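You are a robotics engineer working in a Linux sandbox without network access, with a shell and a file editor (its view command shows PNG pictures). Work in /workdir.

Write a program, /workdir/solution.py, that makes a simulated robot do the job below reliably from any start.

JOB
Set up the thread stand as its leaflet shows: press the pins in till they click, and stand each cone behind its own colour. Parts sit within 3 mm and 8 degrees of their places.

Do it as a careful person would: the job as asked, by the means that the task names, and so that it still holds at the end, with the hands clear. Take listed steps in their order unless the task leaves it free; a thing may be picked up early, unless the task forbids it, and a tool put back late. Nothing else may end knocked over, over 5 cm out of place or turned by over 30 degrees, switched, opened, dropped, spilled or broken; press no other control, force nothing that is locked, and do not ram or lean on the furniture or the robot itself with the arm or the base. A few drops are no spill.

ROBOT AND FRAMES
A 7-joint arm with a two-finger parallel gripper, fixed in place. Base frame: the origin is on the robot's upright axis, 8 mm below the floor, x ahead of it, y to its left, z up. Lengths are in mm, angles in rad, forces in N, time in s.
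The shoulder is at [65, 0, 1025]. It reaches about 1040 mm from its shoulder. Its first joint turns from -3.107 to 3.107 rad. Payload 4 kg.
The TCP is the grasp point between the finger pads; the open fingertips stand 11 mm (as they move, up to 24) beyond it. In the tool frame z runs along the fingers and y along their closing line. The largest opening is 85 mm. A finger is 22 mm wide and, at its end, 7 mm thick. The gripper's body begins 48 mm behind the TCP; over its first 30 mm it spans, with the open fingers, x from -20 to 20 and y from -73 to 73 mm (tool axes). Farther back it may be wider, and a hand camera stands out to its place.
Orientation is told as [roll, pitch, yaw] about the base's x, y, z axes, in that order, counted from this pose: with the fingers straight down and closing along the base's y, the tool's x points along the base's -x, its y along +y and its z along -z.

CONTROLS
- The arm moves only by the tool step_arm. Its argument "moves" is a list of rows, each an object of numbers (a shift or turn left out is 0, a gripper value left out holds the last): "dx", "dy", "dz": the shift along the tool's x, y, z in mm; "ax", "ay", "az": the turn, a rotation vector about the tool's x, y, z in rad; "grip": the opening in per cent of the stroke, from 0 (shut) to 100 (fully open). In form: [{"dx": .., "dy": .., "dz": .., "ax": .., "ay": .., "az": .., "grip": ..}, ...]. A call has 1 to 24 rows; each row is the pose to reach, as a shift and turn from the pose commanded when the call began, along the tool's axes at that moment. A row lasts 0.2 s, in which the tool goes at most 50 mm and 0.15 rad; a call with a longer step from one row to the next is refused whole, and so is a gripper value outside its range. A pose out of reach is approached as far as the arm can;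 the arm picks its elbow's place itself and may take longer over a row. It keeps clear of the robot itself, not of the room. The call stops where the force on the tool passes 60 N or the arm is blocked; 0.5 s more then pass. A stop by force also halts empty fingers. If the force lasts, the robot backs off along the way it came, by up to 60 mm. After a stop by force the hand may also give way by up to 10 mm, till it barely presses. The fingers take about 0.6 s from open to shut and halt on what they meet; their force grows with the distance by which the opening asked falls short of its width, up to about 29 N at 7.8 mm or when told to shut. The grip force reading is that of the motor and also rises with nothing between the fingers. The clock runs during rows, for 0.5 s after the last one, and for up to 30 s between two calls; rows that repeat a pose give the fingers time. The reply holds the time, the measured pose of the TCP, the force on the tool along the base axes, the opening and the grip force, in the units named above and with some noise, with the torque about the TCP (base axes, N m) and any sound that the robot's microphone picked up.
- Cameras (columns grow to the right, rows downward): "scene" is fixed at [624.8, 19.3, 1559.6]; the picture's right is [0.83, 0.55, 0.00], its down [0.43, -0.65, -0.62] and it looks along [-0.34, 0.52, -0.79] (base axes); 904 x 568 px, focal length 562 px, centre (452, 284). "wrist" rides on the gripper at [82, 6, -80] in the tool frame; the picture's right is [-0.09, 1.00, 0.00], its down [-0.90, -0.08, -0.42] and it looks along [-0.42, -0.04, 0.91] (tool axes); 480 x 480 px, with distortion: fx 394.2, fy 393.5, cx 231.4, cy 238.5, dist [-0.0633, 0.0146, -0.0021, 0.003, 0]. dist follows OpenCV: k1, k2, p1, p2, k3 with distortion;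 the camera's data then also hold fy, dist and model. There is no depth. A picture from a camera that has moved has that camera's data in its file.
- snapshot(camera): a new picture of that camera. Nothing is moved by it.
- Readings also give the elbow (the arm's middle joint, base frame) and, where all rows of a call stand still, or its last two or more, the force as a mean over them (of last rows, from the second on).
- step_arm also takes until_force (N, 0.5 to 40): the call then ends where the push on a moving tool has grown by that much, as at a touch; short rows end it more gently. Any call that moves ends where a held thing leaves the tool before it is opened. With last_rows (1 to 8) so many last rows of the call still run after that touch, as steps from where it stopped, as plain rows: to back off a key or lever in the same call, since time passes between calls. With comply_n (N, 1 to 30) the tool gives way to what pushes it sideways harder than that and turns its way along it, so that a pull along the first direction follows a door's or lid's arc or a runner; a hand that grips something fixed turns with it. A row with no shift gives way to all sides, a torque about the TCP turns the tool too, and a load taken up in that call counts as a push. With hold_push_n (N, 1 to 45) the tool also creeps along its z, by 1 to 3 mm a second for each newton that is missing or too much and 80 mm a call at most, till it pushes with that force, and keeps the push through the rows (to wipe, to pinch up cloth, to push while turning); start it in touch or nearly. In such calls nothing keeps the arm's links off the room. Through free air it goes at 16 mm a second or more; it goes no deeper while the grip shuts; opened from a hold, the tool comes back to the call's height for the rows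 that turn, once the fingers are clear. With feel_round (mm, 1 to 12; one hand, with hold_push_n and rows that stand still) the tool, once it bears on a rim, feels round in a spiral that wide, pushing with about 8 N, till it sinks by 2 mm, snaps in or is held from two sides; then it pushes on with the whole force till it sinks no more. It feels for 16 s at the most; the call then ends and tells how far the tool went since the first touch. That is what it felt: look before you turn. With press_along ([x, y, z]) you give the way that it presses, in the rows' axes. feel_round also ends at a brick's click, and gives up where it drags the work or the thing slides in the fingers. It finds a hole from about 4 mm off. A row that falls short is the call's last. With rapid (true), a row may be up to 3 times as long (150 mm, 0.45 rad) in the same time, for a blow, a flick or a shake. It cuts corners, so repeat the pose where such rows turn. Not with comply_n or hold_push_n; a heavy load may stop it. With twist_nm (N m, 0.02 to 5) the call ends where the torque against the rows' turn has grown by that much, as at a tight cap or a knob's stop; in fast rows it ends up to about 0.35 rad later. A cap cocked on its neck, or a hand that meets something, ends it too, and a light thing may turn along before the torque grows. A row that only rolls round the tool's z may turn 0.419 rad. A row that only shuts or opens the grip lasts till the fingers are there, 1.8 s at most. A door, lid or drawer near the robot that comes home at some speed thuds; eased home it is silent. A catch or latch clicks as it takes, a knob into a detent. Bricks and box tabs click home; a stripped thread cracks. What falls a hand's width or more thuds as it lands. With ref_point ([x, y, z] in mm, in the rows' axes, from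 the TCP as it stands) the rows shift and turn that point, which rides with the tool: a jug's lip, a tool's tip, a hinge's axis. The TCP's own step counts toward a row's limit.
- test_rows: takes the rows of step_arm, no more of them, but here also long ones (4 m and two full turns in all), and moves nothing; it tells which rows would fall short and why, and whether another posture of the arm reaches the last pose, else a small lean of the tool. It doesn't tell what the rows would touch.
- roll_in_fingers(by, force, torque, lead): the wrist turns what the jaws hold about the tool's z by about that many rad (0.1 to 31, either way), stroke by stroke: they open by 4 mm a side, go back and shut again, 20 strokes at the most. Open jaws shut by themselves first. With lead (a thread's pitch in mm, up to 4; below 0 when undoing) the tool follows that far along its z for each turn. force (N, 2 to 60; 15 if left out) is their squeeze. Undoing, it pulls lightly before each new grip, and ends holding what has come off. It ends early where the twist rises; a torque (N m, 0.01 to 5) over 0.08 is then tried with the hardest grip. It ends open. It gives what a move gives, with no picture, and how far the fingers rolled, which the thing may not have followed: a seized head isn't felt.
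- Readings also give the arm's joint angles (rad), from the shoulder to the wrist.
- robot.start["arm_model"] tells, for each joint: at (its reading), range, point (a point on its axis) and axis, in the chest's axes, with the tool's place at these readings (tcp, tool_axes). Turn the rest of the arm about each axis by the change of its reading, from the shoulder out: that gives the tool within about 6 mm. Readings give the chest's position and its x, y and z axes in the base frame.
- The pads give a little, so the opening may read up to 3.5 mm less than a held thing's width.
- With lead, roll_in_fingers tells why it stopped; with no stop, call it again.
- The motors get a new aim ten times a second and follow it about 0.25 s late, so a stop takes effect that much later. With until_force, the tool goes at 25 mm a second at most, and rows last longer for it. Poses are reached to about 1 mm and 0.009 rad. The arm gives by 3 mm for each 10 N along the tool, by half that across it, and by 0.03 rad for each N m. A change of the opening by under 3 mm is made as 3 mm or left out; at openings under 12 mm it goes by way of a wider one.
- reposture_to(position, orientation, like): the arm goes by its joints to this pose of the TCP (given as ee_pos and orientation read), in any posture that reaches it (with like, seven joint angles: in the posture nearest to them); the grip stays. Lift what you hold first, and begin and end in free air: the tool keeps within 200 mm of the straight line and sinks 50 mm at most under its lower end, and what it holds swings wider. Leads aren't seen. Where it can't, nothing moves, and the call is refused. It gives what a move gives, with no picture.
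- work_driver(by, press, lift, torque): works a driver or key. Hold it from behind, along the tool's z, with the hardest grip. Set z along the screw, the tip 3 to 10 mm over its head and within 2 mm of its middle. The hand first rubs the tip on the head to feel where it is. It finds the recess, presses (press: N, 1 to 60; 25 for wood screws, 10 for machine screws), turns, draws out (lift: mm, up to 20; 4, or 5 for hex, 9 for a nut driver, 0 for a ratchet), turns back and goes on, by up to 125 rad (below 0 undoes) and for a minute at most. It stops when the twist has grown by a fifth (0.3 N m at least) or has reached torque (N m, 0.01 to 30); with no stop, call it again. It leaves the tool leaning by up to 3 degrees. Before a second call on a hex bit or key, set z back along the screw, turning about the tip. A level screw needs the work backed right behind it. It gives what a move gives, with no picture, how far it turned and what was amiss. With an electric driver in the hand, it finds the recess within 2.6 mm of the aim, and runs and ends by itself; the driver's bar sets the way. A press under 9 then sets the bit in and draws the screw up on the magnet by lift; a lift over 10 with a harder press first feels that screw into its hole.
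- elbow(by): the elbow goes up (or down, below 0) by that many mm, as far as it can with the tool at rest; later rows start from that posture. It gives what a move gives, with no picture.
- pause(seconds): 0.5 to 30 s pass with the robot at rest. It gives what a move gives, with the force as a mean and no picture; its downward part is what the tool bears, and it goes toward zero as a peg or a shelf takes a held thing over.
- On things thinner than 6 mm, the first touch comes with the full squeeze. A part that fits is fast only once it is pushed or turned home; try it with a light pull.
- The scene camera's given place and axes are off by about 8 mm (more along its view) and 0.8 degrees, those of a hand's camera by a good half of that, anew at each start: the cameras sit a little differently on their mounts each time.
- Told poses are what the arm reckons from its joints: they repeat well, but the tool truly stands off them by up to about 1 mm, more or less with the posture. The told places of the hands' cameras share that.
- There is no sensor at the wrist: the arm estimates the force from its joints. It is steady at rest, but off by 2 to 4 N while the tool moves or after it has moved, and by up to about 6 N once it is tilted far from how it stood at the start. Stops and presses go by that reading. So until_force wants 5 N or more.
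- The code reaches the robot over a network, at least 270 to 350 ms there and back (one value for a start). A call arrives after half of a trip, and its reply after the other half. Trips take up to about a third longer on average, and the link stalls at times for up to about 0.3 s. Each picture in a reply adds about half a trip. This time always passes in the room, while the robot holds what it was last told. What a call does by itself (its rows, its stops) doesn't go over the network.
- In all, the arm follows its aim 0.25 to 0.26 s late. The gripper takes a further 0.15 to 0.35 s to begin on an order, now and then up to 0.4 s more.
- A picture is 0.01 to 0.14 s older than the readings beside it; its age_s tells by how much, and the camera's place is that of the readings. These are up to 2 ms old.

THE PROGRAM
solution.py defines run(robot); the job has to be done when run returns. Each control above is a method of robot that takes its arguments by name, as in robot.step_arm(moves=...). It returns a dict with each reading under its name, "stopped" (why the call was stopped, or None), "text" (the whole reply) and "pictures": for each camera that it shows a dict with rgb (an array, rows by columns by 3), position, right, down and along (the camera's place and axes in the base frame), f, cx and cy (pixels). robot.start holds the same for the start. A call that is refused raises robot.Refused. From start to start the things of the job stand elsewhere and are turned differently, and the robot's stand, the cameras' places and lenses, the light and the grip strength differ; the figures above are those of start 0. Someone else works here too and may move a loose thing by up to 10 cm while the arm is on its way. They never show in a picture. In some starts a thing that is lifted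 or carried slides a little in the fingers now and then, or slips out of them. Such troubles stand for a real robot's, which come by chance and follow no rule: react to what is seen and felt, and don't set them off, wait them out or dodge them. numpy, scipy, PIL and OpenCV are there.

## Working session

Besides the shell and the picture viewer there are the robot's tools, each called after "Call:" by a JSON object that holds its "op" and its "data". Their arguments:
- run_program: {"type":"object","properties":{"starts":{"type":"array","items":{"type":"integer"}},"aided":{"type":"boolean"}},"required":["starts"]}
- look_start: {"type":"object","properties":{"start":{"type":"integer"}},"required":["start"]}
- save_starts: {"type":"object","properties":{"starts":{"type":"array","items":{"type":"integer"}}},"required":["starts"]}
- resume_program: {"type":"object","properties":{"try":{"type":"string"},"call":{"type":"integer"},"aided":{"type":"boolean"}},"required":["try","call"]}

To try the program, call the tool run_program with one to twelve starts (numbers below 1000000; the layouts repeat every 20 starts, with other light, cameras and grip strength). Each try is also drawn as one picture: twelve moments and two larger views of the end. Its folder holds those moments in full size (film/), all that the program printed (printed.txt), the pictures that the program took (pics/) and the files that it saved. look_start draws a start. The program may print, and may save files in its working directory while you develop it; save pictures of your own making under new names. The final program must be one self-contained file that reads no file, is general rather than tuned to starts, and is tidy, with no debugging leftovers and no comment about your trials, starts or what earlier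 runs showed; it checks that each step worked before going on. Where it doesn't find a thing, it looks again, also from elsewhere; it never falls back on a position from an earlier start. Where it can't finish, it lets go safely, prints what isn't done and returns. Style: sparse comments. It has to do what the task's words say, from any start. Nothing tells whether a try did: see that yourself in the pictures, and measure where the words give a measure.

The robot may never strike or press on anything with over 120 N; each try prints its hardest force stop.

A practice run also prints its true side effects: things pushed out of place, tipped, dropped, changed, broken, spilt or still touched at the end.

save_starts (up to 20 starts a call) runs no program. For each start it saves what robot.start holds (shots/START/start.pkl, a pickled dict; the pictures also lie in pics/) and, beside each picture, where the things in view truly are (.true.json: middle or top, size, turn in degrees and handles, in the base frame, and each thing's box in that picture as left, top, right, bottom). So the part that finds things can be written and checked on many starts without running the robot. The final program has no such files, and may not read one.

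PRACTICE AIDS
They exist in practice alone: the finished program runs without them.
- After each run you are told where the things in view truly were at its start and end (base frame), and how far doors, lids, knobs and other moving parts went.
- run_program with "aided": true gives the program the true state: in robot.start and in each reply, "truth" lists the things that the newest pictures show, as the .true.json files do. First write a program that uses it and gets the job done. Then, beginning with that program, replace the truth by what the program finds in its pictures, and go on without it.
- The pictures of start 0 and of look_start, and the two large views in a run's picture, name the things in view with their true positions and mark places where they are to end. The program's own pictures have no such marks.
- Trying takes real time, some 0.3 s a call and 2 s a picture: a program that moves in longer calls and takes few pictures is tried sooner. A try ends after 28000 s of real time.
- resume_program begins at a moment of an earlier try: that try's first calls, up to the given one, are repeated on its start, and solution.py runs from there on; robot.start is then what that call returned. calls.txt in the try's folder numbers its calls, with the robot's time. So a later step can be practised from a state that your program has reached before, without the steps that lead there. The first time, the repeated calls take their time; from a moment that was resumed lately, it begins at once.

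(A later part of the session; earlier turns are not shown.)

```bash
cd /workdir && cat src/p5_arm.py src/p7_plan.py
```

```text
RISES = (0, 30, 60, 100, 140, 190, 240)
EASY_REACH, FULL_REACH = 721, 730


class Trouble(Exception):
    """A step did not go as planned."""


def attitude(roll, pitch, yaw):
    return Rotation.from_euler("xyz", [roll, pitch, yaw]).as_matrix() @ DOWN


def raised(pose, by):
    return pose[0] + Z * by, pose[1]


def backed(pose, by):
    """The pose drawn back as steeply as the plane of the pads allows."""
    y = pose[1][:, 1]
    return pose[0] + by * unit(Z - y[2] * y), pose[1]


class Arm:
    """Moves the tool to poses (position, axes) in the base frame, clear of the bench's things."""

    UPPER, FORE, HAND = 421, 314, 310

    def __init__(self, robot, bench):
        self.robot, self.bench = robot, bench
        self.reading = start = robot.start
        self.shoulder = np.add(start["chest position"], start["arm_model"]["point"][1])
        self.pose = p, R = self.measured
        camera = View(start["pictures"]["wrist"])
        self.mount = R.T @ (camera.eye - p), R.T @ camera.R
        self.fix = np.zeros(6)
        self.clicked = False

    @property
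    def measured(self):
        return np.array(self.reading["ee_pos"], float), attitude(*self.reading["orientation"])

    @property
    def opening(self):
        return self.reading["opening"]

    @property
    def held(self):
        return self.bench.held

    def snap(self):
        picture = self.robot.snapshot(camera="wrist")["pictures"]["wrist"]
        return View(picture, self.fix, self.mount, self.opening)

    def wrist(self, pose):
        return pose[0] - self.HAND * pose[1][:, 2] - self.shoulder

    def high_elbow(self, wrist):
        out = unit(wrist)
        along = min((self.UPPER ** 2 - self.FORE ** 2 + wrist @ wrist) / (2 * norm(wrist)), self.UPPER)
        return along * out + np.sqrt(self.UPPER ** 2 - along ** 2) * unit(Z - out[2] * out)

    def strain(self, pose):
        """How near the joints are to their limits: 0 at ease, 1 where the reach ends."""
        wrist, R = self.wrist(pose), pose[1]
        fore = unit(wrist - self.high_elbow(wrist))
        hinge = unit(np.cross(fore, R[:, 2]))
        bend, twist, roll = np.arccos(np.clip(
            [fore @ R[:, 2], hinge @ unit(np.cross(Z, wrist)), -hinge @ R[:, 1]], -1, 1))
        return max(0, (norm(wrist) - 650) / 84, (340 - norm(wrist)) / 65, (0.6 - bend) / 0.35,
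                   (bend - 1.7) / 0.3, (twist - 0.9) / 0.9, (roll - 2.1) / 0.65)

    def within_reach(self, pose, reach=EASY_REACH):
        wrist = self.wrist(pose)
        return pose[0] + unit(wrist) * (np.clip(norm(wrist), 276, reach) - norm(wrist)), pose[1]

    def lean_and_yaw(self, pose):
        """The tool's lean, and its yaw as the last joint has to count it."""
        lean = swing(-Z, pose[1][:, 2])
        bearing = heading(self.wrist(pose))
        return np.r_[lean, bearing - (bearing - heading(turn(-lean) @ -pose[1][:, 0])) % (2 * np.pi)]

    def between(self, a, b, stride=42.0):
        """Poses from a (left out) to b, with a soft start and end."""
        first, last = self.lean_and_yaw(a), self.lean_and_yaw(b)
        if norm(rotvec(a[1].T @ b[1])) < 0.2 and norm(b[0] - a[0]) < 100:
            last[3] = first[3] + (last[3] - first[3] + np.pi) % (2 * np.pi) - np.pi
        n = int(max(norm(b[0] - a[0]) / stride, norm(last - first) / 0.12)) + 1
        shares = [1.0] if n == 1 else np.r_[np.arange(n) + 0.5, n] / n
        return [(a[0] + t * (b[0] - a[0]), turn(x[:3]) @ attitude(0, 0, x[3]))
                for t in shares for x in [first + t * (last - first)]]

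    def arch(self, start, goal, opening, held):
        """Poses that lead up, across and down to the goal, or None; slow where room is scarce."""
        ends = self.bench.gaps([start, goal], opening, held)
        limit = max(1.08, self.strain(start) + 0.1)
        reach = max(EASY_REACH, norm(self.wrist(start)), norm(self.wrist(goal)))
        for (room, stride), rise in itertools.product(((AMPLE - 1, 42), (12, 25), (6, 12)), RISES):
            z = max(start[0][2], goal[0][2]) + rise
            corners = [start, raised(start, z - start[0][2]), raised(goal, z - goal[0][2]), goal]
            path = []
            for a, b, need in zip(corners, corners[1:], (min(TIGHT, ends[0] - 1), room, TIGHT)):
                if need == room or norm(a[0] - b[0]) > 0.01:
                    fine = [self.within_reach(pose, reach) for pose in self.between(a, b, stride / 2)]
                    if max(map(self.strain, fine)) > limit or self.bench.gaps(fine, opening, held).min() < need:
                        break
                    path += [self.within_reach(pose, reach) for pose in self.between(a, b, stride)]
            else:
                return path + [goal]
        return None

    def free(self, pose, opening, held):
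        return self.strain(pose) <= 1 and self.bench.gaps([pose], opening, held)[0] >= TIGHT

    def straightened(self, pose):
        return self.within_reach((pose[0] + 30 * Z, attitude(0, 0, self.lean_and_yaw(pose)[3])))

    def detours(self, pose):
        aside = [(pose[0] + turn(Z * k * np.pi / 4) @ [110, 0, 20], pose[1]) for k in range(8)]
        return [self.straightened(pose), *map(self.within_reach, aside)]

    def route(self, start, goal, opening, held=None):
        """One arch to the goal, else two by way of a pose near either end, else None."""
        if not self.free(goal, opening, held):
            return None
        path = self.arch(start, goal, opening, held)
        for via in self.detours(start) + self.detours(goal):
            if not path and self.free(via, opening, held):
                first = self.arch(start, via, opening, held)
                second = first and self.arch(via, goal, opening, held)
                path = second and first + second
        return path

    def step(self, poses, opening=None, **options):
        """One call of step_arm; tells why it stopped early, if it did."""
        p, R = self.pose
        rows = [dict(zip(("dx", "dy", "dz", "ax", "ay", "az"), np.r_[R.T @ (q - p), rotvec(R.T @ Q)].tolist()))
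                for q, Q in poses]
        if opening is not None:
            rows = [dict(row, grip=float(np.clip(opening / 0.85, 0, 100))) for row in rows]
        self.reading = reply = self.robot.step_arm(moves=rows, **options)
        self.clicked |= any(word in str(reply.get("heard")) for word in ("snap", "click"))
        stopped = reply["stopped"] or next((key for key in reply if key.startswith("out of reach")), None)
        self.pose = poses[-1]
        if stopped and "row's line" in stopped:
            way = unit(self.pose[0] - p)
            self.pose = p + way * (way @ (self.measured[0] - p)), self.pose[1]
        elif stopped:
            self.pose = self.measured
        if self.held and (self.opening < 4 or "left the tool" in str(stopped)):
            kind, self.bench.held = self.held.kind, None
            raise Trouble(f"the {kind} slipped out of the fingers")
        return stopped

    def follow(self, poses, opening=None):
        for k in range(0, len(poses), 22):
            stopped = self.step(poses[k:k + 22], opening)
            if stopped:
                raise Trouble(f"the arm did not get there ({stopped})")
        # Only a share of the error that is left repeats in the next move.
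        (p, R), (q, Q) = self.pose, self.measured
        self.pose = p + 0.3 * (q - p), turn(0.3 * rotvec(Q @ R.T)) @ R

    def go(self, goal, opening=None):
        self.follow(self.between(self.pose, goal) + [goal], opening)

    def touch(self, goal, force, slow=10):
        """Goes toward the goal, the last mm slowly; tells how far short of it the hand stays."""
        p, R = goal
        back, length = unit(self.pose[0] - p), norm(self.pose[0] - p) + 1e-6
        left = np.r_[np.arange(0, min(slow, length), 1.7), np.arange(slow, length, max(5, length / 17))]
        self.step([(p + back * d, R) for d in left[::-1]], until_force=force)
        return back @ (self.measured[0] - p)

    def give(self, force):
        """How far the tool shifts and turns under a force on it."""
        p, R = self.measured
        levers = p - [self.shoulder, self.reading["elbow"], p - self.HAND * R[:, 2]]
        bends = np.cross(levers, force) * [[1e-6], [1e-6], [3e-6]]
        return np.cross(bends, levers).sum(0) + R @ (force @ R * [0.15, 0.15, 0.3]), bends.sum(0)

    def press(self, lowest, most=49):
        """Presses straight down, harder and harder, till it clicks or is that low; gives the height reached."""
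        (x, y, _), R = self.pose
        for force in [*range(10, most, 4), most, most]:
            z, (shift, bend) = self.measured[0][2], self.give(force * Z)
            if self.clicked or z < lowest or self.step([([x, y, z] - shift, turn(-bend) @ R)] * 2):
                break
        z = self.measured[0][2]
        self.go((np.array([x, y, z]), R))
        return z

    def grip(self, opening):
        self.step([self.pose] * 3, opening)

    def rise(self, by):
        column = self.between(self.pose, backed(self.pose, by), 15)
        self.follow([self.within_reach(pose, FULL_REACH) for pose in column])

    def unwind(self):
        """Turns the last joint away from the end of its range."""
        (p, R), roll = self.pose, self.reading["joint angles"][6]
        if abs(roll) > 2.5:
            self.follow([(p, R @ turn(Z * np.sign(roll) * 0.12 * k)) for k in range(1, 7)])

    def travel(self, goal, opening=None):
        sag = self.shoulder[2] + self.high_elbow(self.wrist(self.pose))[2] - self.reading["elbow"][2]
        if sag > 25:
            self.reading = self.robot.elbow(by=float(sag - 4))
        path = self.route(self.pose, goal, opening or self.opening, self.held)
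        if path is None:
            raise Trouble("no free way for the hand")
        self.follow(path, opening)
        p, R = self.measured
        if norm(p - goal[0]) > 1.5 or norm(rotvec(R.T @ goal[1])) > 0.012:
            self.pose = p, R
            self.go(goal)

    def look(self, target, distance, yaw=None, pitch=0.3, roll=0.0):
        """A picture of the target, taken as nearly in the wished attitude as the arm can."""
        sight = self.mount[0] + distance * self.mount[1] @ unit(np.array([0, -0.1, 1]))
        wish = self.lean_and_yaw(self.pose)[3] if yaw is None else yaw
        choices = []
        for change in itertools.product(np.arange(-3, 4) * 0.2, np.arange(-3, 4) * 0.2, np.arange(-6, 7) * 0.5):
            R = attitude(*np.add(change, [roll, pitch, wish]))
            pose = self.within_reach((target - R @ sight, R))
            shift, strain = norm(pose[0] + R @ sight - target) / distance, self.strain(pose)
            if strain < 1 and shift < 0.25:
                choices.append((norm(np.multiply(change, [1, 1, 0.5])) + 2 * shift + 0.2 * strain, pose))
        choices.sort(key=lambda choice: choice[0])
        opening = self.opening if self.held else 85
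        for pose in itertools.islice((pose for _, pose in choices if self.free(pose, opening, self.held)), 12):
            if self.route(self.pose, pose, self.opening, self.held):
                self.travel(pose)
                if self.opening < 80 and not self.held:
                    self.grip(85)
                view = self.snap()
                if self.held:
                    load = self.held.carried(*view.tool)
                    for planes in load.shape.solids:
                        view.block(planes, load.p, load.R)
                return view
        raise Trouble("no place to look from")


Grasp = namedtuple("Grasp", "cost pose width opening")
Put = namedtuple("Put", "cost pose goal")
LEANS = np.radians(np.unique(np.outer((-1, 1), (0, 8, 14, 19, 24, 31, 42, 55))))


def cost_of(choice):
    return choice[0]


def turns(part):
    """The part's axes, in each of the ways that it can be turned about its own z."""
    ways = KIT[part.kind].ways
    level = np.arctan2(part.R[2, 1], part.R[2, 0]) if ways > 4 and part.tilt > 0.1 else 0
    return [part.R @ turn(Z * (level + 2 * np.pi * k / ways)) for k in range(ways)]


def between_pads(held):
    """The part (tool frame) as the closing fingers square and centre it."""
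    axes = [Q[:, 1] for Q in turns(held)] + [held.R[:, 2], -held.R[:, 2]]
    across = max(axes, key=lambda axis: axis[1])
    if KIT[held.kind].ways > 4 and abs(held.R[1, 2]) < 0.7:
        across = unit(Y - held.R[1, 2] * held.R[:, 2])
    held = held.nudged(np.r_[0, 0, 0, swing(across, Y)], PAD * Z)
    return held.posed(held.p - held.middle * Y, held.R)


def holds(part):
    """Ways to take the part: a cost, the closing line and the point between the pads."""
    height = part.shape.height
    spots = [(0, Z * KIT[part.kind].hold)]
    if part.kind == "bar":
        spots += [(8, spots[0][1] + X * x) for x in (-66, 66)]
    elif part.lying:
        shares = [(0, 0.52), (0.2, 0.72), (0.6, 0.3)] + [(2, 0.85), (3, 0.1)] * (part.kind == "mast")
        spots = [(cost, Z * share * height) for cost, share in shares]
    ways = [(cost, Q[:, 1], part.at(spot)) for cost, spot in spots for Q in turns(part)]
    if part.lying and part.kind in ("pin", "holder"):
        side = unit(np.cross(Z, part.R[:, 2]))
        ways += [(1 + abs(x) / 20, sign * part.R[:, 2], part.middle + x * side) for sign in (1, -1) for x in (0, 8, -8)]
    if part.lying and part.kind == "bar":
        ways += [(0, sign * part.R[:, 2], part.at([x, 0, 7])) for sign in (1, -1) for x in (-66, 66)]
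    return [way for way in ways if abs(way[1][2]) < 0.6]


class Planner:
    """Chooses how to take a part so that the hand has room both there and where it goes."""

    def __init__(self, arm):
        self.arm, self.bench = arm, arm.bench

    def awkwardness(self, pose):
        lean = self.arm.lean_and_yaw(pose)
        return 0.75 * norm(lean[:3]) ** 2 + 0.06 * norm(lean - self.arm.lean_and_yaw(self.arm.pose))

    def effort(self, pose, width, opening, part, rise):
        """How hard it is on joints and room to come down to this pose from that far above."""
        strain = max(self.arm.strain(pose), self.arm.strain(backed(pose, rise)))
        if strain > 0.95:
            return np.inf
        gap = self.bench.gaps([pose], width, ignore=[part])[0]
        if gap > TIGHT:
            column = [backed(pose, h) for h in (0, 12, 25, 40, APPROACH)]
            column += [raised(column[-1], h) for h in (25, 55, 90, 130)]
            gap = min(gap, *self.bench.gaps(column, opening, ignore=[part]))
        return strain ** 2 + 5 * max(0, 1 - gap / 16) ** 3 if gap > TIGHT + 0.5 else np.inf

    def grasps(self, part):
        """Grasps that keep the pads off the floor; a lying rod may be met askew, as the pads square it."""
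        skews = (0, 0.35, -0.35, 0.7, -0.7) if part.lying and part.kind in ("pin", "mast") else (0,)
        for (cost, square_on, point), skew in itertools.product(holds(part), skews):
            skin, y = part.skin - point, turn(Z * skew) @ square_on
            width = 2 * abs(skin[norm(np.cross(skin, square_on)) < 14] @ square_on).max()
            down, span = unit(y[2] * y - Z), (width + 22 * abs(np.sin(skew))) / np.cos(skew)
            for lean, play in itertools.product(LEANS, (15, 8)):
                R = np.array([np.cross(y, down), y, down]).T @ turn(Y * lean)
                p, opening = point - min(PAD, fingertip(width) - 7) * R[:, 2], min(span + play, 85)
                tips = p + np.array([hand_model(round(w))[3][:16] for w in (width, opening)]) @ R.T
                lift = max(0, (1 if part.lying else 2.5) - (tips[..., 2] - self.bench.floor(tips, 3)).min())
                depth = point[2] - lift - tips[0, :, 2].reshape(2, 8).min(1).max()
                if depth > 2.8:
                    pose = p + Z * lift, R
                    extra = self.awkwardness(pose) + 0.5 * (play < 10) + 0.15 * max(0, 7 - depth) + 6 * abs(skew)
                    yield Grasp(cost + extra, pose, width, opening)

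    def best_put(self, held, goals, width, part=None):
        """The easiest way to set what is held on one of the goals; its cost is infinite where there is none."""
        poses = [((goal.p - R @ held.p, R), goal) for goal in goals for Q in turns(goal) for R in [Q @ held.R.T]]
        eye, camera = self.arm.mount
        blind = held.kind == "pin" and unit(held.at(-HOVER * Z) - eye) @ camera[:, 2] < 0.87
        puts = [Put(self.awkwardness(pose), pose, goal) for pose, goal in poses
                if pose[1][2, 2] < 0.01 and (goal.lying or not blind)]
        best = Put(np.inf, None, None)
        for put in sorted(puts, key=cost_of):
            if put.cost < best.cost:
                rise = HOVER + KIT[held.kind].travel * (put.goal.tilt < 0.1)
                cost = put.cost + self.effort(put.pose, width, min(width + PLAY, 85), part, rise)
                best = min(best, put._replace(cost=cost), key=cost_of)
        return best

    def best_grasp(self, part, goals, instead_of=None):
        """The easiest grasp that also suits one of the goals; its cost is infinite where there is none."""
        best, puts, itself = Grasp(np.inf, None, 0, 0), {}, instead_of or part
        for grasp in sorted(self.grasps(part), key=cost_of):
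            if grasp.cost >= best.cost:
                break
            met = part.seen_from(*grasp.pose)
            held = between_pads(met)
            alike = tuple(np.r_[held.p, 50 * held.R[:, 2]].round())
            if grasp.cost + puts.get(alike, 0) >= best.cost or hand_distance(met.skin, grasp.opening) < 2:
                continue
            cost = grasp.cost + self.effort(*grasp[1:], itself, APPROACH)
            if cost < best.cost and alike not in puts:
                puts[alike] = self.best_put(held, goals, grasp.width, itself).cost
            best = min(best, grasp._replace(cost=cost + puts.get(alike, 0)), key=cost_of)
        return best

    def rests(self, part, instead_of=None):
        """Ways to set the part down in the open; a holder or bar that is left aslant falls upright."""
        bench, itself = self.bench, instead_of or part
        spot, tilts = bench.clearing(itself), [Y * KIT[part.kind].repose]
        if part.lying and part.kind == "holder":
            tilts.append(Y * 0.45)
        if part.lying and part.kind == "bar":
            spot, tilts = bench.rack.at(np.mean(KIT["pin"].stores, 0)), [X * 0.55]
        stances = [turn(Z * k * np.pi / 4) @ turn(tilt) for k in range(8) for tilt in tilts]
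        if part.kind in ("cone", "mast") or not part.lying:
            stances.append(np.eye(3))
        rests = [part.posed(spot, bench.rack.R @ R) for R in stances]
        rests = [bench.rested(rest.posed(2 * spot - rest.middle, rest.R)) for rest in rests]
        cloud = KDTree(bench.cloud(itself, bench.rack))
        return [rest.posed(rest.p + 2 * Z, rest.R) for rest in rests if cloud.query(rest.skin)[0].min() > 12]

    def next_goals(self, part, seat, instead_of=None):
        """What lies flat is first stood up in the open; only a pin leaves its seat in the camera's view."""
        if part.lying and part.kind != "pin":
            return [rest for rest in self.rests(part, instead_of) if not rest.lying]
        return [seat]

    def plan(self, part, seat):
        """A grasp and where it leads: onward, or to a place from which another grasp does."""
        if part.kind == "pin" and part.lying:
            ends = part, part.turned(part.R[:, 1] * np.pi)
            part.adopt(min(ends, key=lambda pin: self.best_grasp(pin, [seat], part).cost))
        goals = self.next_goals(part, seat)
        grasp = self.best_grasp(part, goals)
        if grasp.pose:
            return grasp, goals
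        steps = [(self.best_grasp(part, [rest]), rest) for rest in self.rests(part)]
        steps = [(grasp.cost + self.best_grasp(rest, self.next_goals(rest, seat, part), part).cost, grasp, [rest])
                 for grasp, rest in steps if grasp.pose]
        cost, *best = min(steps, key=cost_of, default=[np.inf])
        return best if cost < np.inf else None

    def ways_out(self, part):
        """Costs and shifts that take the part, past nothing else, to where the fingers have room."""
        bench, cloud = self.bench, KDTree(self.bench.cloud(part))
        room, level = min(3, cloud.query(part.skin)[0].min() - 2), bench.rested(part).p[2]
        for k in range(16):
            way = turn(Z * (heading(part.R[:, 2 * part.lying]) + k * np.pi / 8)) @ X
            for length in range(5, 141, 5):
                there = bench.rested(part.posed(part.p + length * way, part.R))
                if cloud.query(there.skin)[0].min() < room or there.p[2] > level + 1:
                    break
                cost = self.best_grasp(there, [there], part).cost if length % 35 == 0 else np.inf
                if cost < np.inf:
                    yield cost + length / 50, length * way
                if cost < 2:
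                    break

    def strokes(self, part, shift):
        """Costs, starts and ends of strokes in which the shut fingertips shift the part by its foot."""
        way, skin = unit(shift), part.skin
        low = skin[:, 2] < skin[:, 2].min() + 20
        for yaw, lean, aside in itertools.product(np.arange(8) * np.pi / 4, LEANS, (0, 7, -7)):
            R = attitude(0, lean, heading(way) + yaw)
            p = part.middle + aside * np.cross(Z, way) - fingertip(0) * R[:, 2]
            p[2] = skin[:, 2].min() + 2.5 - (hand_model(0)[3][:16] @ R[2]).min()
            while hand_distance((skin[low] - p) @ R, 0) < 5:
                p = p - way
            start, end = (p, R), (p + shift + 5 * way, R)
            cost = self.awkwardness(start) + abs(np.sin(2 * yaw)) + abs(aside) / 4
            cost += self.effort(start, 0, 0, part, APPROACH) + self.effort(end, 0, 0, part, APPROACH)
            if cost < np.inf and hand_distance((skin[~low] - p) @ R, 0) > 5:
                if self.bench.gaps(self.arm.between(start, end, 8), 0, ignore=[part]).min() > TIGHT:
                    yield cost, start, end

    def best_stroke(self, part):
        for _, shift in sorted(self.ways_out(part), key=cost_of):
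            strokes = list(self.strokes(part, shift))
            if strokes:
                return min(strokes, key=cost_of)[1:]
        raise Trouble(f"the hand cannot get at the {part.kind}")
```

```bash
cd /workdir && tail -30 runs/029_start222/printed.txt | cut -c1-250; tail -40 runs/029_start222/log.txt | cut -c1-260; cat dev/drop.py
```

```text
Stopped: too many tries. Not in place: 1 x bar.
  HOLD  fit check_held mast score 0.55 [-18.83   0.   147.56] -> [-18.15   0.5  147.71] axis [ 0.14 -0.   -0.99] -> [ 0.14 -0.   -0.99] [300.0, 556.0, 934.0] tilt 0 yaw 128.0 truth-mine [ 0.3  -0.39 -0.93]
     fit check_plate plate score 0.71 mid [287.08 546.79 776.43] dfoot [0.02 0.29 0.  ] dtop [0.02 0.29 0.  ] tilt 0.0
   follow<go<insert 2  t450.2 p[317.9, 568.6, 982.6] o[0.0, 0.139, -0.897] e[0.13 0.35 0.17] F[0.2, -0.9, -1.3] w11.7 j [ 0.94  0.8  -0.35  0.91  0.13  1.4   1.04]  
   touch<insert<install 7 {'until_force': 8} t452.4 p[317.9, 568.1, 951.3] o[0.0, 0.14, -0.898] e[ 0.13 -0.15 -0.13] F[0.5, -0.1, 1.3] w11.7 j [ 0.93  0.81 -0.35  0.98  0.13  1.31  1.04]  
   touch<insert<install 7 {'until_force': 6} t454.6 p[318.1, 568.4, 939.7] o[0.0, 0.138, -0.898] e[0.33 0.15 0.27] F[0.1, -2.0, -0.3] w11.7 j [ 0.93  0.82 -0.35  1.    0.13  1.28  1.04]  
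   touch<<genexpr><slide_on 9 {'until_force': 8} t457.2 p[318.0, 568.4, 920.6] o[0.0, 0.138, -0.898] e[0.23 0.15 4.18] F[-0.2, -1.9, 7.4] w11.7 j [ 0.93  0.84 -0.34  1.03  0.14  1.24  1.04]  
   grip<release<insert 3  t459.4 p[318.0, 568.3, 920.6] o[0.0, 0.138, -0.898] e[0.23 0.05 4.18] F[0.4, -0.4, 1.1] w24.6 j [ 0.93  0.84 -0.35  1.04  0.14  1.23  1.04]  
   follow<rise<release 7  t461.6 p[317.4, 568.3, 991.9] o[0.002, 0.14, -0.897] e[-0.48 -0.03  0.48] F[-0.7, -1.8, -1.8] w24.6 j [ 0.94  0.8  -0.35  0.89  0.13  1.42  1.04]  
v046_install
     fit check_seated mast score 0.61 dmid [-0.02  0.6   0.54] tilt 0.2
INSTALL bar 0 cpu 154
  PLAN cost 2.34 w 17.4/32.4 toolz [-0.17  0.18 -0.97] uv [295.7  -89.69   7.41] 
   follow<travel<travel 17  t466.6 p[398.6, 267.3, 843.5] o[-0.03, 0.243, -0.93] e[-1.33 -0.79 -0.  ] F[-0.6, -0.4, 1.3] w32.4 j [ 0.24  0.62 -0.38  1.8  -0.03  0.8   1.67]  
   follow<go<travel 2  t467.9 p[400.1, 267.9, 843.7] o[-0.028, 0.243, -0.93] e[ 0.17 -0.19  0.2 ] F[0.3, -2.5, -0.7] w32.4 j [ 0.24  0.63 -0.38  1.8  -0.03  0.8   1.67]  
v047_check_loose
     fit check_loose bar score 0.57 mid [396.63 269.46 761.68] dfoot [0.47 0.   0.28] dtop [ 0.47 -0.01  0.28] tilt 1.6
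   follow<go<pick 2  t469.6 p[400.4, 268.0, 836.2] o[-0.029, 0.242, -0.939] e[0.19 0.06 0.41] F[0.6, 0.2, -0.3] w32.4 j [ 0.24  0.64 -0.38  1.81 -0.02  0.78  1.67]  
   touch<pick<install 15 {'until_force': 8} t473.4 p[399.1, 267.8, 783.4] o[-0.029, 0.242, -0.939] e[ 0.02  0.72 -0.41] F[0.7, -0.7, 0.6] w32.4 j [ 0.26  0.74 -0.36  1.85  0.    0.64  1.67]  
   grip<pick<install 3  t475.4 p[399.0, 267.8, 783.5] o[-0.029, 0.242, -0.939] e[-0.08  0.72 -0.31] F[0.7, -0.7, 0.7] w17.6 j [ 0.26  0.74 -0.36  1.85  0.    0.64  1.67]  
   follow<rise<pick 4  t477.0 p[400.1, 268.0, 829.0] o[-0.029, 0.242, -0.939] e[0.04 0.18 0.21] F[-1.3, -1.6, -0.8] w17.6 j [ 0.25  0.65 -0.37  1.81 -0.03  0.76  1.67]  
   follow<travel<line_up 1  t478.1 p[400.8, 268.2, 848.7] o[-0.028, 0.242, -0.939] e[0.73 0.32 0.16] F[0.0, 0.0, -1.5] w17.6 j [ 0.24  0.62 -0.38  1.79 -0.03  0.81  1.67]  
   follow<go<travel 2  t479.4 p[400.3, 268.2, 878.7] o[-0.028, 0.248, -0.937] e[0.01 0.23 0.12] F[0.7, -0.9, -0.9] w17.6 j [ 0.22  0.57 -0.4   1.76 -0.04  0.89  1.67]  
   follow<go<travel 11  t482.1 p[401.6, 268.9, 879.7] o[-0.927, 0.157, -1.127] e[0. 0. 0.] F[-0.7, -0.7, -1.1] w17.6 j [ 0.45  1.19 -0.27  0.81 -0.03  2.06  1.41]  {'out of reach, approached ': 'row 9 (row 9: joint 6 at its end (1 is at the shoulder); short by
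PRINT Looking again: the arm did not get there (out of reach, approached as far as the arm can).
   follow<rise<free_hand 6  t483.3 p[406.1, 270.8, 883.4] o[-0.906, 0.155, -1.138] e[0. 0. 0.] F[-1.4, -0.8, -1.1] w17.6 j [ 0.45  1.18 -0.27  0.81 -0.04  2.05  1.41]  {'out of reach, approached ': 'row 2 (row 2: joint 6 at its end (1 is at the shoulder); shor
PRINT Looking again: the arm did not get there (out of reach, approached as far as the arm can).
   follow<rise<free_hand 6  t484.5 p[409.9, 272.7, 888.0] o[-0.883, 0.162, -1.141] e[0. 0. 0.] F[-1.6, -1.5, -1.7] w17.6 j [ 0.44  1.16 -0.28  0.8  -0.04  2.05  1.41]  {'out of reach, approached ': 'row 2 (row 2: joint 6 at its end (1 is at the shoulder); shor
PRINT Looking again: the arm did not get there (out of reach, approached as far as the arm can).
   follow<rise<free_hand 5  t485.5 p[410.9, 273.5, 888.8] o[-0.885, 0.162, -1.142] e[0. 0. 0.] F[-0.7, -2.3, -0.2] w17.6 j [ 0.44  1.17 -0.28  0.79 -0.04  2.05  1.41]  {'out of reach, approached ': 'row 1 (row 1: joint 6 at its end (1 is at the shoulder); shor
PRINT Looking again: the arm did not get there (out of reach, approached as far as the arm can).
   follow<rise<free_hand 6  t486.7 p[415.9, 276.0, 893.9] o[-0.864, 0.167, -1.148] e[0. 0. 0.] F[-1.2, -1.3, -1.9] w17.6 j [ 0.44  1.16 -0.28  0.78 -0.04  2.06  1.4 ]  {'out of reach, approached ': 'row 2 (row 2: joint 6 at its end (1 is at the shoulder); shor
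PRINT Looking again: the arm did not get there (out of reach, approached as far as the arm can).
   follow<rise<free_hand 6  t487.9 p[419.7, 278.2, 898.2] o[-0.845, 0.173, -1.154] e[0. 0. 0.] F[-0.5, -0.5, -1.8] w17.6 j [ 0.43  1.15 -0.28  0.77 -0.05  2.05  1.4 ]  {'out of reach, approached ': 'row 2 (row 2: joint 6 at its end (1 is at the shoulder); shor
PRINT Looking again: the arm did not get there (out of reach, approached as far as the arm can).
   follow<rise<free_hand 6  t489.3 p[423.8, 280.0, 901.0] o[-0.829, 0.176, -1.157] e[0. 0. 0.] F[-0.6, -0.5, -1.7] w17.6 j [ 0.43  1.15 -0.28  0.76 -0.05  2.05  1.4 ]  {'out of reach, approached ': 'row 2 (row 2: joint 6 at its end (1 is at the shoulder); shor
PRINT Looking again: the arm did not get there (out of reach, approached as far as the arm can).
   follow<rise<free_hand 6  t490.7 p[427.7, 282.5, 906.1] o[-0.815, 0.176, -1.163] e[0. 0. 0.] F[-1.8, -1.3, -1.8] w17.6 j [ 0.43  1.14 -0.28  0.74 -0.05  2.05  1.39]  {'out of reach, approached ': 'row 2 (row 2: joint 6 at its end (1 is at the shoulder); shor
PRINT Looking again: the arm did not get there (out of reach, approached as far as the arm can).
   follow<rise<free_hand 5  t491.8 p[429.2, 282.9, 907.8] o[-0.806, 0.184, -1.163] e[0. 0. 0.] F[-1.2, -1.2, -1.9] w17.6 j [ 0.42  1.14 -0.32  0.74 -0.03  2.05  1.38]  {'out of reach, approached ': 'row 1 (row 1: joint 6 at its end (1 is at the shoulder); shor
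PRINT Stopped: too many tries. Not in place: 1 x bar.
_travel = Arm.travel
_rng = None
def travel(self, goal, opening=None):
    global _rng
    _rng = _rng or np.random.default_rng(int(abs(self.mount[0][0]) * 1e4) + DROP_SEED)
    h = self.held
    if h and sys._getframe(1).f_code.co_name == "line_up" and norm((goal[0] - self.pose[0])[:2]) > 60:
        key = h.kind, sum(p.seat is not None for p in self.bench.parts)
        done = self.__dict__.setdefault("dropped", set())
        if key not in done and (done.add(key) or _rng.random() < DROP.get(h.kind, 0)):
            path = self.route(self.pose, goal, self.opening, h)[:22]
            n = int(_rng.random() ** 1.7 * (len(path) - 3))
            if h.kind == "bar" and globals().get("ROLL"):
                self.follow(path[:n + 1]); p, R = self.pose
                self.go((p + 30 * Z, R)); p, R = self.pose
                ax = h.carried(p, R).R[:, 0]
                end = min([(p, turn(ax * a) @ R) for a in (ROLL, -ROLL)], key=self.strain)
                self.go(end); path = [self.pose] * 4; n = 1
            p, R = self.pose
            path = path[:n + 2]
            rows = [dict(zip(("dx", "dy", "dz", "ax", "ay", "az"), np.r_[R.T @ (q - p), rotvec(R.T @ Q)].tolist())) for q, Q in path]
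            rows[n]["grip"] = (self.opening + 15) / 0.85
            self.reading = self.robot.step_arm(moves=rows); self.pose = path[-1]; self.bench.held = None
            raise Trouble(f"DROPPED {h.kind} at {self.bench.rack.local(h.carried(*self.pose).p)}")
    return _travel(self, goal, opening)
Arm.travel = travel
```

```bash
cd /workdir && cat src/p1_geom.py src/p3_bench.py
```

```text
"""Sets up the thread stand in the leaflet's order: pins, holders, cones, mast, guide bar."""
import contextlib
import copy
import functools
import itertools
from collections import Counter, namedtuple

import cv2
import numpy as np
from scipy import ndimage
from scipy.optimize import least_squares, linear_sum_assignment
from scipy.spatial import KDTree
from scipy.spatial.transform import Rotation

X, Y, Z = np.eye(3)
DOWN = np.diag([-1.0, 1.0, -1.0])

# The kit's proportions, in mm at a pin pitch of 66. Its scale and place are measured.
# Board frame: origin on the felt under the plate, x along the holes, y from dots to socket.
BOARD = (-430, 430, -140, 140, -8, 0)
PLATE = (-135, 135, -55.5, 55.5, 17.9, 18)
RACK = (168, 356, 74.2, 104.2, 0, 16)
BLOCK = (380.7, 409.7, 74.7, 103.7, 0, 30)
HOLES = np.array([[x, -13, 18] for x in (-99, -33, 33, 99)], float)
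DOTS = HOLES + [0, -35, 0.4]
SOCKET = np.array([0, 39, 46.0])

# where it belongs; where it is stored; ways it fits turned about its axis; height at which it is
# held; how far it slides into its seat; its tilt when it lies flat; least score of a true find
Spec = namedtuple("Spec", "seats stores ways hold travel repose likeness")
KIT = {
    "pin": Spec(HOLES - 12 * Z, [(190 + 48 * k, 89.2, 0) for k in range(4)], 24, 56, 12, np.pi / 2, 0.33),
    "holder": Spec(HOLES, [], 24, 16, 68, 1.69, 0.38),
    "cone": Spec(HOLES, [], 24, 72, 68, 1.66, 0.38),
    "mast": Spec([SOCKET - 28 * Z], [(395.2, 89.2, 0)], 4, 140, 28, np.pi / 2, 0.38),
    "bar": Spec([SOCKET + 142 * Z], [], 2, 13.5, 16, 0, 0.45),
}

TABLE = 750
AMPLE, TIGHT = 30.0, 2.5
PAD, PLAY, APPROACH, HOVER = 14, 13, 60, 45


def unit(v):
    return v / np.maximum(np.linalg.norm(v, axis=-1, keepdims=True), 1e-9)


def norm(v):
    return np.linalg.norm(v, axis=-1)


def turn(rotvec):
    return Rotation.from_rotvec(rotvec).as_matrix()


def rotvec(R):
    return Rotation.from_matrix(R).as_rotvec()


def swing(a, b):
    """Rotation vector of the shortest turn from direction a to direction b."""
    w = np.cross(a, b)
    return unit(w) * np.arctan2(norm(w), a @ b)


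def heading(v):
    return np.arctan2(v[1], v[0])


def circle(x, y, z, r):
    a = np.linspace(0, 2 * np.pi, int(np.clip(2.2 * r, 20, 36)), endpoint=False)
    return np.c_[x + r * np.cos(a), y + r * np.sin(a), z + 0 * a, -np.sin(a), np.cos(a), 0 * a]


def line(a, b):
    a, b = np.array(a, float), np.array(b, float)
    n = int(np.clip(1.5 * norm(b - a) ** 0.5, 4, 20))
    return np.c_[a + (b - a) * np.arange(1, n + 1)[:, None] / (n + 1), np.tile(unit(b - a), (n, 1))]


def square(x, y, z, half):
    c = [(x + i * half, y + j * half, z) for i, j in ((1, 1), (-1, 1), (-1, -1), (1, -1))]
    return np.vstack([line(c[k - 1], c[k]) for k in range(4)])


def box_planes(lo, hi):
    return np.c_[np.r_[np.eye(3), -np.eye(3)], np.r_[hi, -lo]]


def hidden(points, eye, solids):
    """Which points lie behind one of the convex solids (rows n, d with n.x <= d)."""
    out = np.zeros(len(points), bool)
    for planes in solids:
        a = points @ planes[:, :3].T - planes[:, 3] + 0.05
        b = planes[:, :3] @ eye - planes[:, 3] + 0.05
        t = a / np.where(a == b, 1e-9, a - b)
        enter = np.where(a > b, t, 0).max(1)
        leave = np.where(a < b, t, 1).min(1)
        out |= np.maximum(enter, 0) < np.minimum(leave, 1)
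    return out


class Shape:
    """Frusta (z0, r0, z1, r1) about z, boxes (x0, x1, y0, y1, z0, z1) and marks drawn on them."""

    def __init__(self, rounds=(), boxes=(), marks=(), extras=(), height=None):
        self.rounds = rounds
        self.solids = []
        edges, skin = list(marks), []
        a = np.linspace(0, 2 * np.pi, 24, endpoint=False)
        for z0, r0, z1, r1 in rounds:
            k = (r1 - r0) / (z1 - z0)
            sides = np.c_[np.cos(a), np.sin(a), -0.99 * k + 0 * a, 0.99 * (r0 - k * z0) + 0 * a]
            self.solids.append(np.r_[sides, [[0, 0, 1, z1], [0, 0, -1, -z0]]])
            edges += [circle(0, 0, z0, r0), circle(0, 0, z1, r1)]
            for z in np.linspace(z0, z1, int((z1 - z0) / 12) + 2):
                skin.append(circle(0, 0, z, r0 + k * (z - z0))[::3, :3])
        for box in boxes:
            lo, hi = np.array(box, float).reshape(3, 2).T
            self.solids.append(box_planes(lo, hi))
            for p, q in itertools.combinations(np.array(list(itertools.product(*zip(lo, hi)))), 2):
                if (p != q).sum() == 1:
                    edges.append(line(p, q))
                    skin.append(np.linspace(p, q, int(norm(q - p) / 10) + 2))
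        self.edges = np.vstack(edges)
        self.skin = np.unique(np.vstack([*skin, *extras]).round(2), axis=0)
        self.height = height or self.skin[:, 2].max()

    def outline(self, eye):
        """Points and tangents of the edges that show from the eye."""
        edges = [self.edges]
        for z0, r0, z1, r1 in self.rounds:
            cosine = (r0 + (r1 - r0) * (eye[2] - z0) / (z1 - z0)) / max(norm(eye[:2]), 1e-6)
            if abs(cosine) < 1 and z1 - z0 > 5:
                for a in heading(eye) + np.arccos(cosine) * np.array([1, -1]):
                    c, s = np.cos(a), np.sin(a)
                    edges.append(line((r0 * c, r0 * s, z0), (r1 * c, r1 * s, z1)))
        edges = np.vstack(edges)
        return edges[~hidden(edges[:, :3], eye, self.solids)]


SHAPES = {
    "plate": Shape(boxes=[PLATE, (-11.4, 11.4, 27.6, 50.4, 18, 46)],
                   marks=[circle(*p, 5.4) for p in np.r_[HOLES, DOTS]] + [square(*SOCKET, 6.4)]),
    "rack": Shape(boxes=[RACK, BLOCK]),
    "pin": Shape(rounds=[(1, 5, 79, 5)], extras=[(0, 0, 0), (0, 0, 80)]),
    "holder": Shape(rounds=[(0, 15, 30, 11.4)], marks=[circle(0, 0, z, 5.4) for z in (0, 30)]),
    "cone": Shape(rounds=[(0, 27.5, 2, 27.5), (2, 26.7, 98.5, 18.5), (98.5, 10.6, 110, 10.2)],
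                  marks=[circle(0, 0, 110, 6.9)]),
    "mast": Shape(boxes=[(-5.85, 5.85, -5.85, 5.85, 0, 170), (-3.55, 3.55, -3.55, 3.55, 170, 186)]),
    "bar": Shape(boxes=[(-108, -9, -7, 7, 0, 14), (9, 108, -7, 7, 0, 14), (-9, 9, -9, 9, 0, 15)],
                 marks=[square(0, 0, z, 4.1) for z in (0, 15)],
                 extras=[(x + dx, 0, 26) for x in HOLES[:, 0] for dx in (-5, 5)], height=15),
    "hub": Shape(boxes=[(-9, 9, -9, 9, 0, 15)], marks=[square(0, 0, z, 4.1) for z in (0, 15)]),
    "eyelets": Shape(marks=[circle(x, 19.7, 0, r)[:, [0, 2, 1, 3, 5, 4]] for x in HOLES[:, 0] for r in (4.3, 6.5)],
                     extras=[(x, 0, 27) for x in HOLES[:, 0]]),
}


class Part:
    """A shape at a pose; its origin is the middle of its foot."""

    def __init__(self, kind, scale, p, R=np.eye(3)):
        self.kind, self.shape, self.scale = kind, SHAPES[kind], scale
        self.p, self.R = np.array(p, float), R
        self.score = 0.0
        self.colour = None
        self.seat = None

    def at(self, local):
        return self.p + self.scale * np.asarray(local) @ self.R.T

    def local(self, points):
        return (points - self.p) @ self.R / self.scale

    def posed(self, p, R):
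        part = copy.copy(self)
        part.p, part.R = np.array(p, float), R
        return part

    def adopt(self, other):
        self.p, self.R, self.score = other.p, other.R, other.score

    def carried(self, p, R):
        """The part, so far given in the frame (p, R), in that frame's parent."""
        return self.posed(p + R @ self.p, R @ self.R)

    def seen_from(self, p, R):
        return self.posed(R.T @ (self.p - p), R.T @ self.R)

    def nudged(self, step, pivot):
        Q = turn(step[3:])
        return self.posed(pivot + step[:3] + Q @ (self.p - pivot), Q @ self.R)

    def turned(self, by):
        return self.nudged(np.r_[0, 0, 0, by], self.middle)

    @property
    def middle(self):
        return self.at(Z * self.shape.height / 2)

    @property
    def top(self):
        return self.at(Z * self.shape.height)

    @property
    def skin(self):
        return self.at(self.shape.skin)

    @property
    def tilt(self):
        return np.arccos(np.clip(self.R[2, 2], -1, 1))

    @property
    def lying(self):
        return abs(self.R[2, 2]) < 0.7


def fingertip(opening):
    """How far the fingertips stand beyond the TCP."""
    return np.sqrt(57.5 ** 2 - (opening / 2 - 5.7) ** 2) - 33


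def hand_boxes(opening, whole=True):
    """The hand as boxes (centre, axes, half size) in the tool frame; the pads come first."""
    def plain(*box):
        lo, hi = np.array(box, float).reshape(3, 2).T
        return (lo + hi) / 2, np.eye(3), abs(hi - lo) / 2

    def link(a, b, half_x):
        d = unit(b - a)
        return (a + b) / 2, np.array([X, d, np.cross(X, d)]).T, np.array([half_x, norm(b - a) / 2 + 5, 6.5])

    w, tip = opening / 2, fingertip(opening)
    root, knuckle = np.array([0, 13.2, -77.5]), np.array([0, w + 7.5, tip - 44.5])
    shut = np.arctan2(37, 44) - np.arctan2(*(knuckle - root)[1:])
    drive = np.array([0, 30.6, -83.5])
    chain = np.array([root, knuckle, knuckle + [0, 18, -6.5], drive + turn(X * shut) @ [0, 31.5, -3.8], drive])
    boxes = [plain(-11, 11, s * w, s * (w + 7), tip - 38, tip) for s in (1, -1)]
    for s in (1, -1):
        boxes.append(plain(-8, 8, s * (w + 7), s * (w + 13.5), tip - 45, tip - 6))
        joints = chain * [1, s, 1]
        boxes += [link(joints[k], joints[k + 1], 14 if k else 19.5) for k in range(4)]
    boxes.append(plain(-20, 20, -36, 36, -105, -50))
    if whole:
        boxes += [plain(-39, 39, -25, 25, -340, -100), plain(-25, 25, -43, 43, -340, -76),
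                  plain(-58, -30, -21, 21, -124, -84), plain(58, 104, -24, 24, -120, -76),
                  plain(35, 70, -12, 12, -132, -102), plain(35, 88, -48, 48, -172, -141)]
    return boxes


@functools.lru_cache(maxsize=None)
def hand_model(opening):
    centres, axes, halves = map(np.array, zip(*hand_boxes(opening)))
    signs = np.array(list(itertools.product((-1, 1), repeat=3)))
    corners = centres[:, None] + (signs * halves[:, None]) @ axes.transpose(0, 2, 1)
    return centres, axes, halves, corners.reshape(-1, 3)


def hand_distance(points, opening):
    """Distance from the hand to the nearest of the points (tool frame), AMPLE at most."""
    centres, axes, halves, corners = hand_model(round(opening))
    points = points[((points > corners.min(0) - AMPLE) & (points < corners.max(0) + AMPLE)).all(1)]
    outside = abs((points - centres[:, None]) @ axes) - halves[:, None]
    return norm(np.maximum(outside, 0)).min(initial=AMPLE)


def over(box, points, margin=0.0):
    x, y = points[..., 0], points[..., 1]
    return (x > box[0] - margin) & (x < box[1] + margin) & (y > box[2] - margin) & (y < box[3] + margin)


class Bench:
    """What is known of the things on the table."""

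    def __init__(self):
        self.plate = self.rack = self.felt = self.held = None
        self.parts, self.thread_hues = [], []
        self.backdrop = np.zeros((0, 3))
        self.unexplored = TABLE + 270

    def others(self, *parts):
        return [p for p in (self.plate, self.rack, *self.parts) if p is not None and p not in parts]

    def cloud(self, *left_out):
        return np.vstack([self.backdrop] + [part.skin for part in self.others(*left_out)])

    def missing(self, kind):
        return len(KIT[kind].seats) - sum(part.kind == kind for part in [*self.parts, self.held] if part)

    def seat(self, kind, k):
        """A part as it stands when it is on its k-th seat."""
        return Part(kind, self.plate.scale, self.plate.at(KIT[kind].seats[k]), self.plate.R)

    def seated(self, kind, k):
        return next((part for part in self.parts if (part.kind, part.seat) == (kind, k)), None)

    def loose(self):
        return [part for part in self.parts if part.seat is None]

    def move_plate(self, seen):
        for part in self.parts:
            if part.seat is not None:
                part.adopt(part.seen_from(self.plate.p, self.plate.R).carried(seen.p, seen.R))
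        self.plate.adopt(seen)

    def level(self, height):
        return self.rack.at(Z * height)[2]

    def floor(self, points, margin=0.0):
        """Height of the mat, or of what covers it, under the points."""
        z = np.full(points.shape[:-1], self.level(BOARD[4]))
        for frame, box in ((self.rack, BOARD), (self.rack, RACK), (self.rack, BLOCK), (self.plate, PLATE)):
            z = np.where(over(box, frame.local(points), margin), self.level(box[5]), z)
        return z

    def grid(self, area, cell):
        """Points on the floor over an area (x0, x1, y0, y1) of the board's frame."""
        x, y = np.meshgrid(np.arange(*area[:2], cell), np.arange(*area[2:], cell))
        points = self.rack.at(np.stack([x, y, 0 * x], -1))
        points[..., 2] = self.floor(points)
        return points

    def rested(self, part):
        """The part raised or lowered till it touches the floor."""
        return part.posed(part.p + Z * (self.floor(part.skin, -2) - part.skin[:, 2]).max(), part.R)

    def laid(self, part):
        """The lying part at the slope, near its own, that lets it sink lowest."""
        axis = part.R[:, 2]
        side = unit(np.cross(Z, axis))
        part = part.posed(part.p, np.array([np.cross(side, axis), side, axis]).T)
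        ways = [self.rested(part.turned(side * a)) for a in np.arange(-0.15, 0.151, 0.01)]
        way = min(ways, key=lambda way: way.middle[2] + 10 * abs(way.tilt - part.tilt))
        return way if abs(way.middle[2] - part.middle[2]) < 7 else part

    def clearing(self, part):
        """The roomiest place on the felt, rather near the plate."""
        spots = self.grid((-380, 381, -60, 61), 10).reshape(-1, 3)
        spots = spots[spots[:, 2] < self.rack.p[2] + 1]
        taken = np.vstack([other.skin[:, :2] for other in self.others(part)])
        room = np.minimum(KDTree(taken).query(spots[:, :2])[0], 115)
        return spots[np.argmax(room - 0.03 * norm(spots - self.plate.p))]

    def gaps(self, poses, opening, held=None, ignore=()):
        """For each pose, the room in mm round the hand and what it holds."""
        cloud, corners = self.cloud(*ignore), hand_model(round(opening))[3]
        tree = KDTree(cloud) if held else None
        gaps = []
        for p, R in poses:
            hand = p + corners @ R.T
            gap = min(hand_distance((cloud - p) @ R, opening), hand[:, 2].min() - self.unexplored)
            if self.rack:
                gap = min(gap, 4 * (hand[:, 2] - self.floor(hand, 3)).min())
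            if held:
                load = p + held.skin @ R.T
                gap = min(gap, tree.query(load)[0].min(), (load[:, 2] - self.floor(load)).min())
            gaps.append(gap)
        return np.array(gaps)
```

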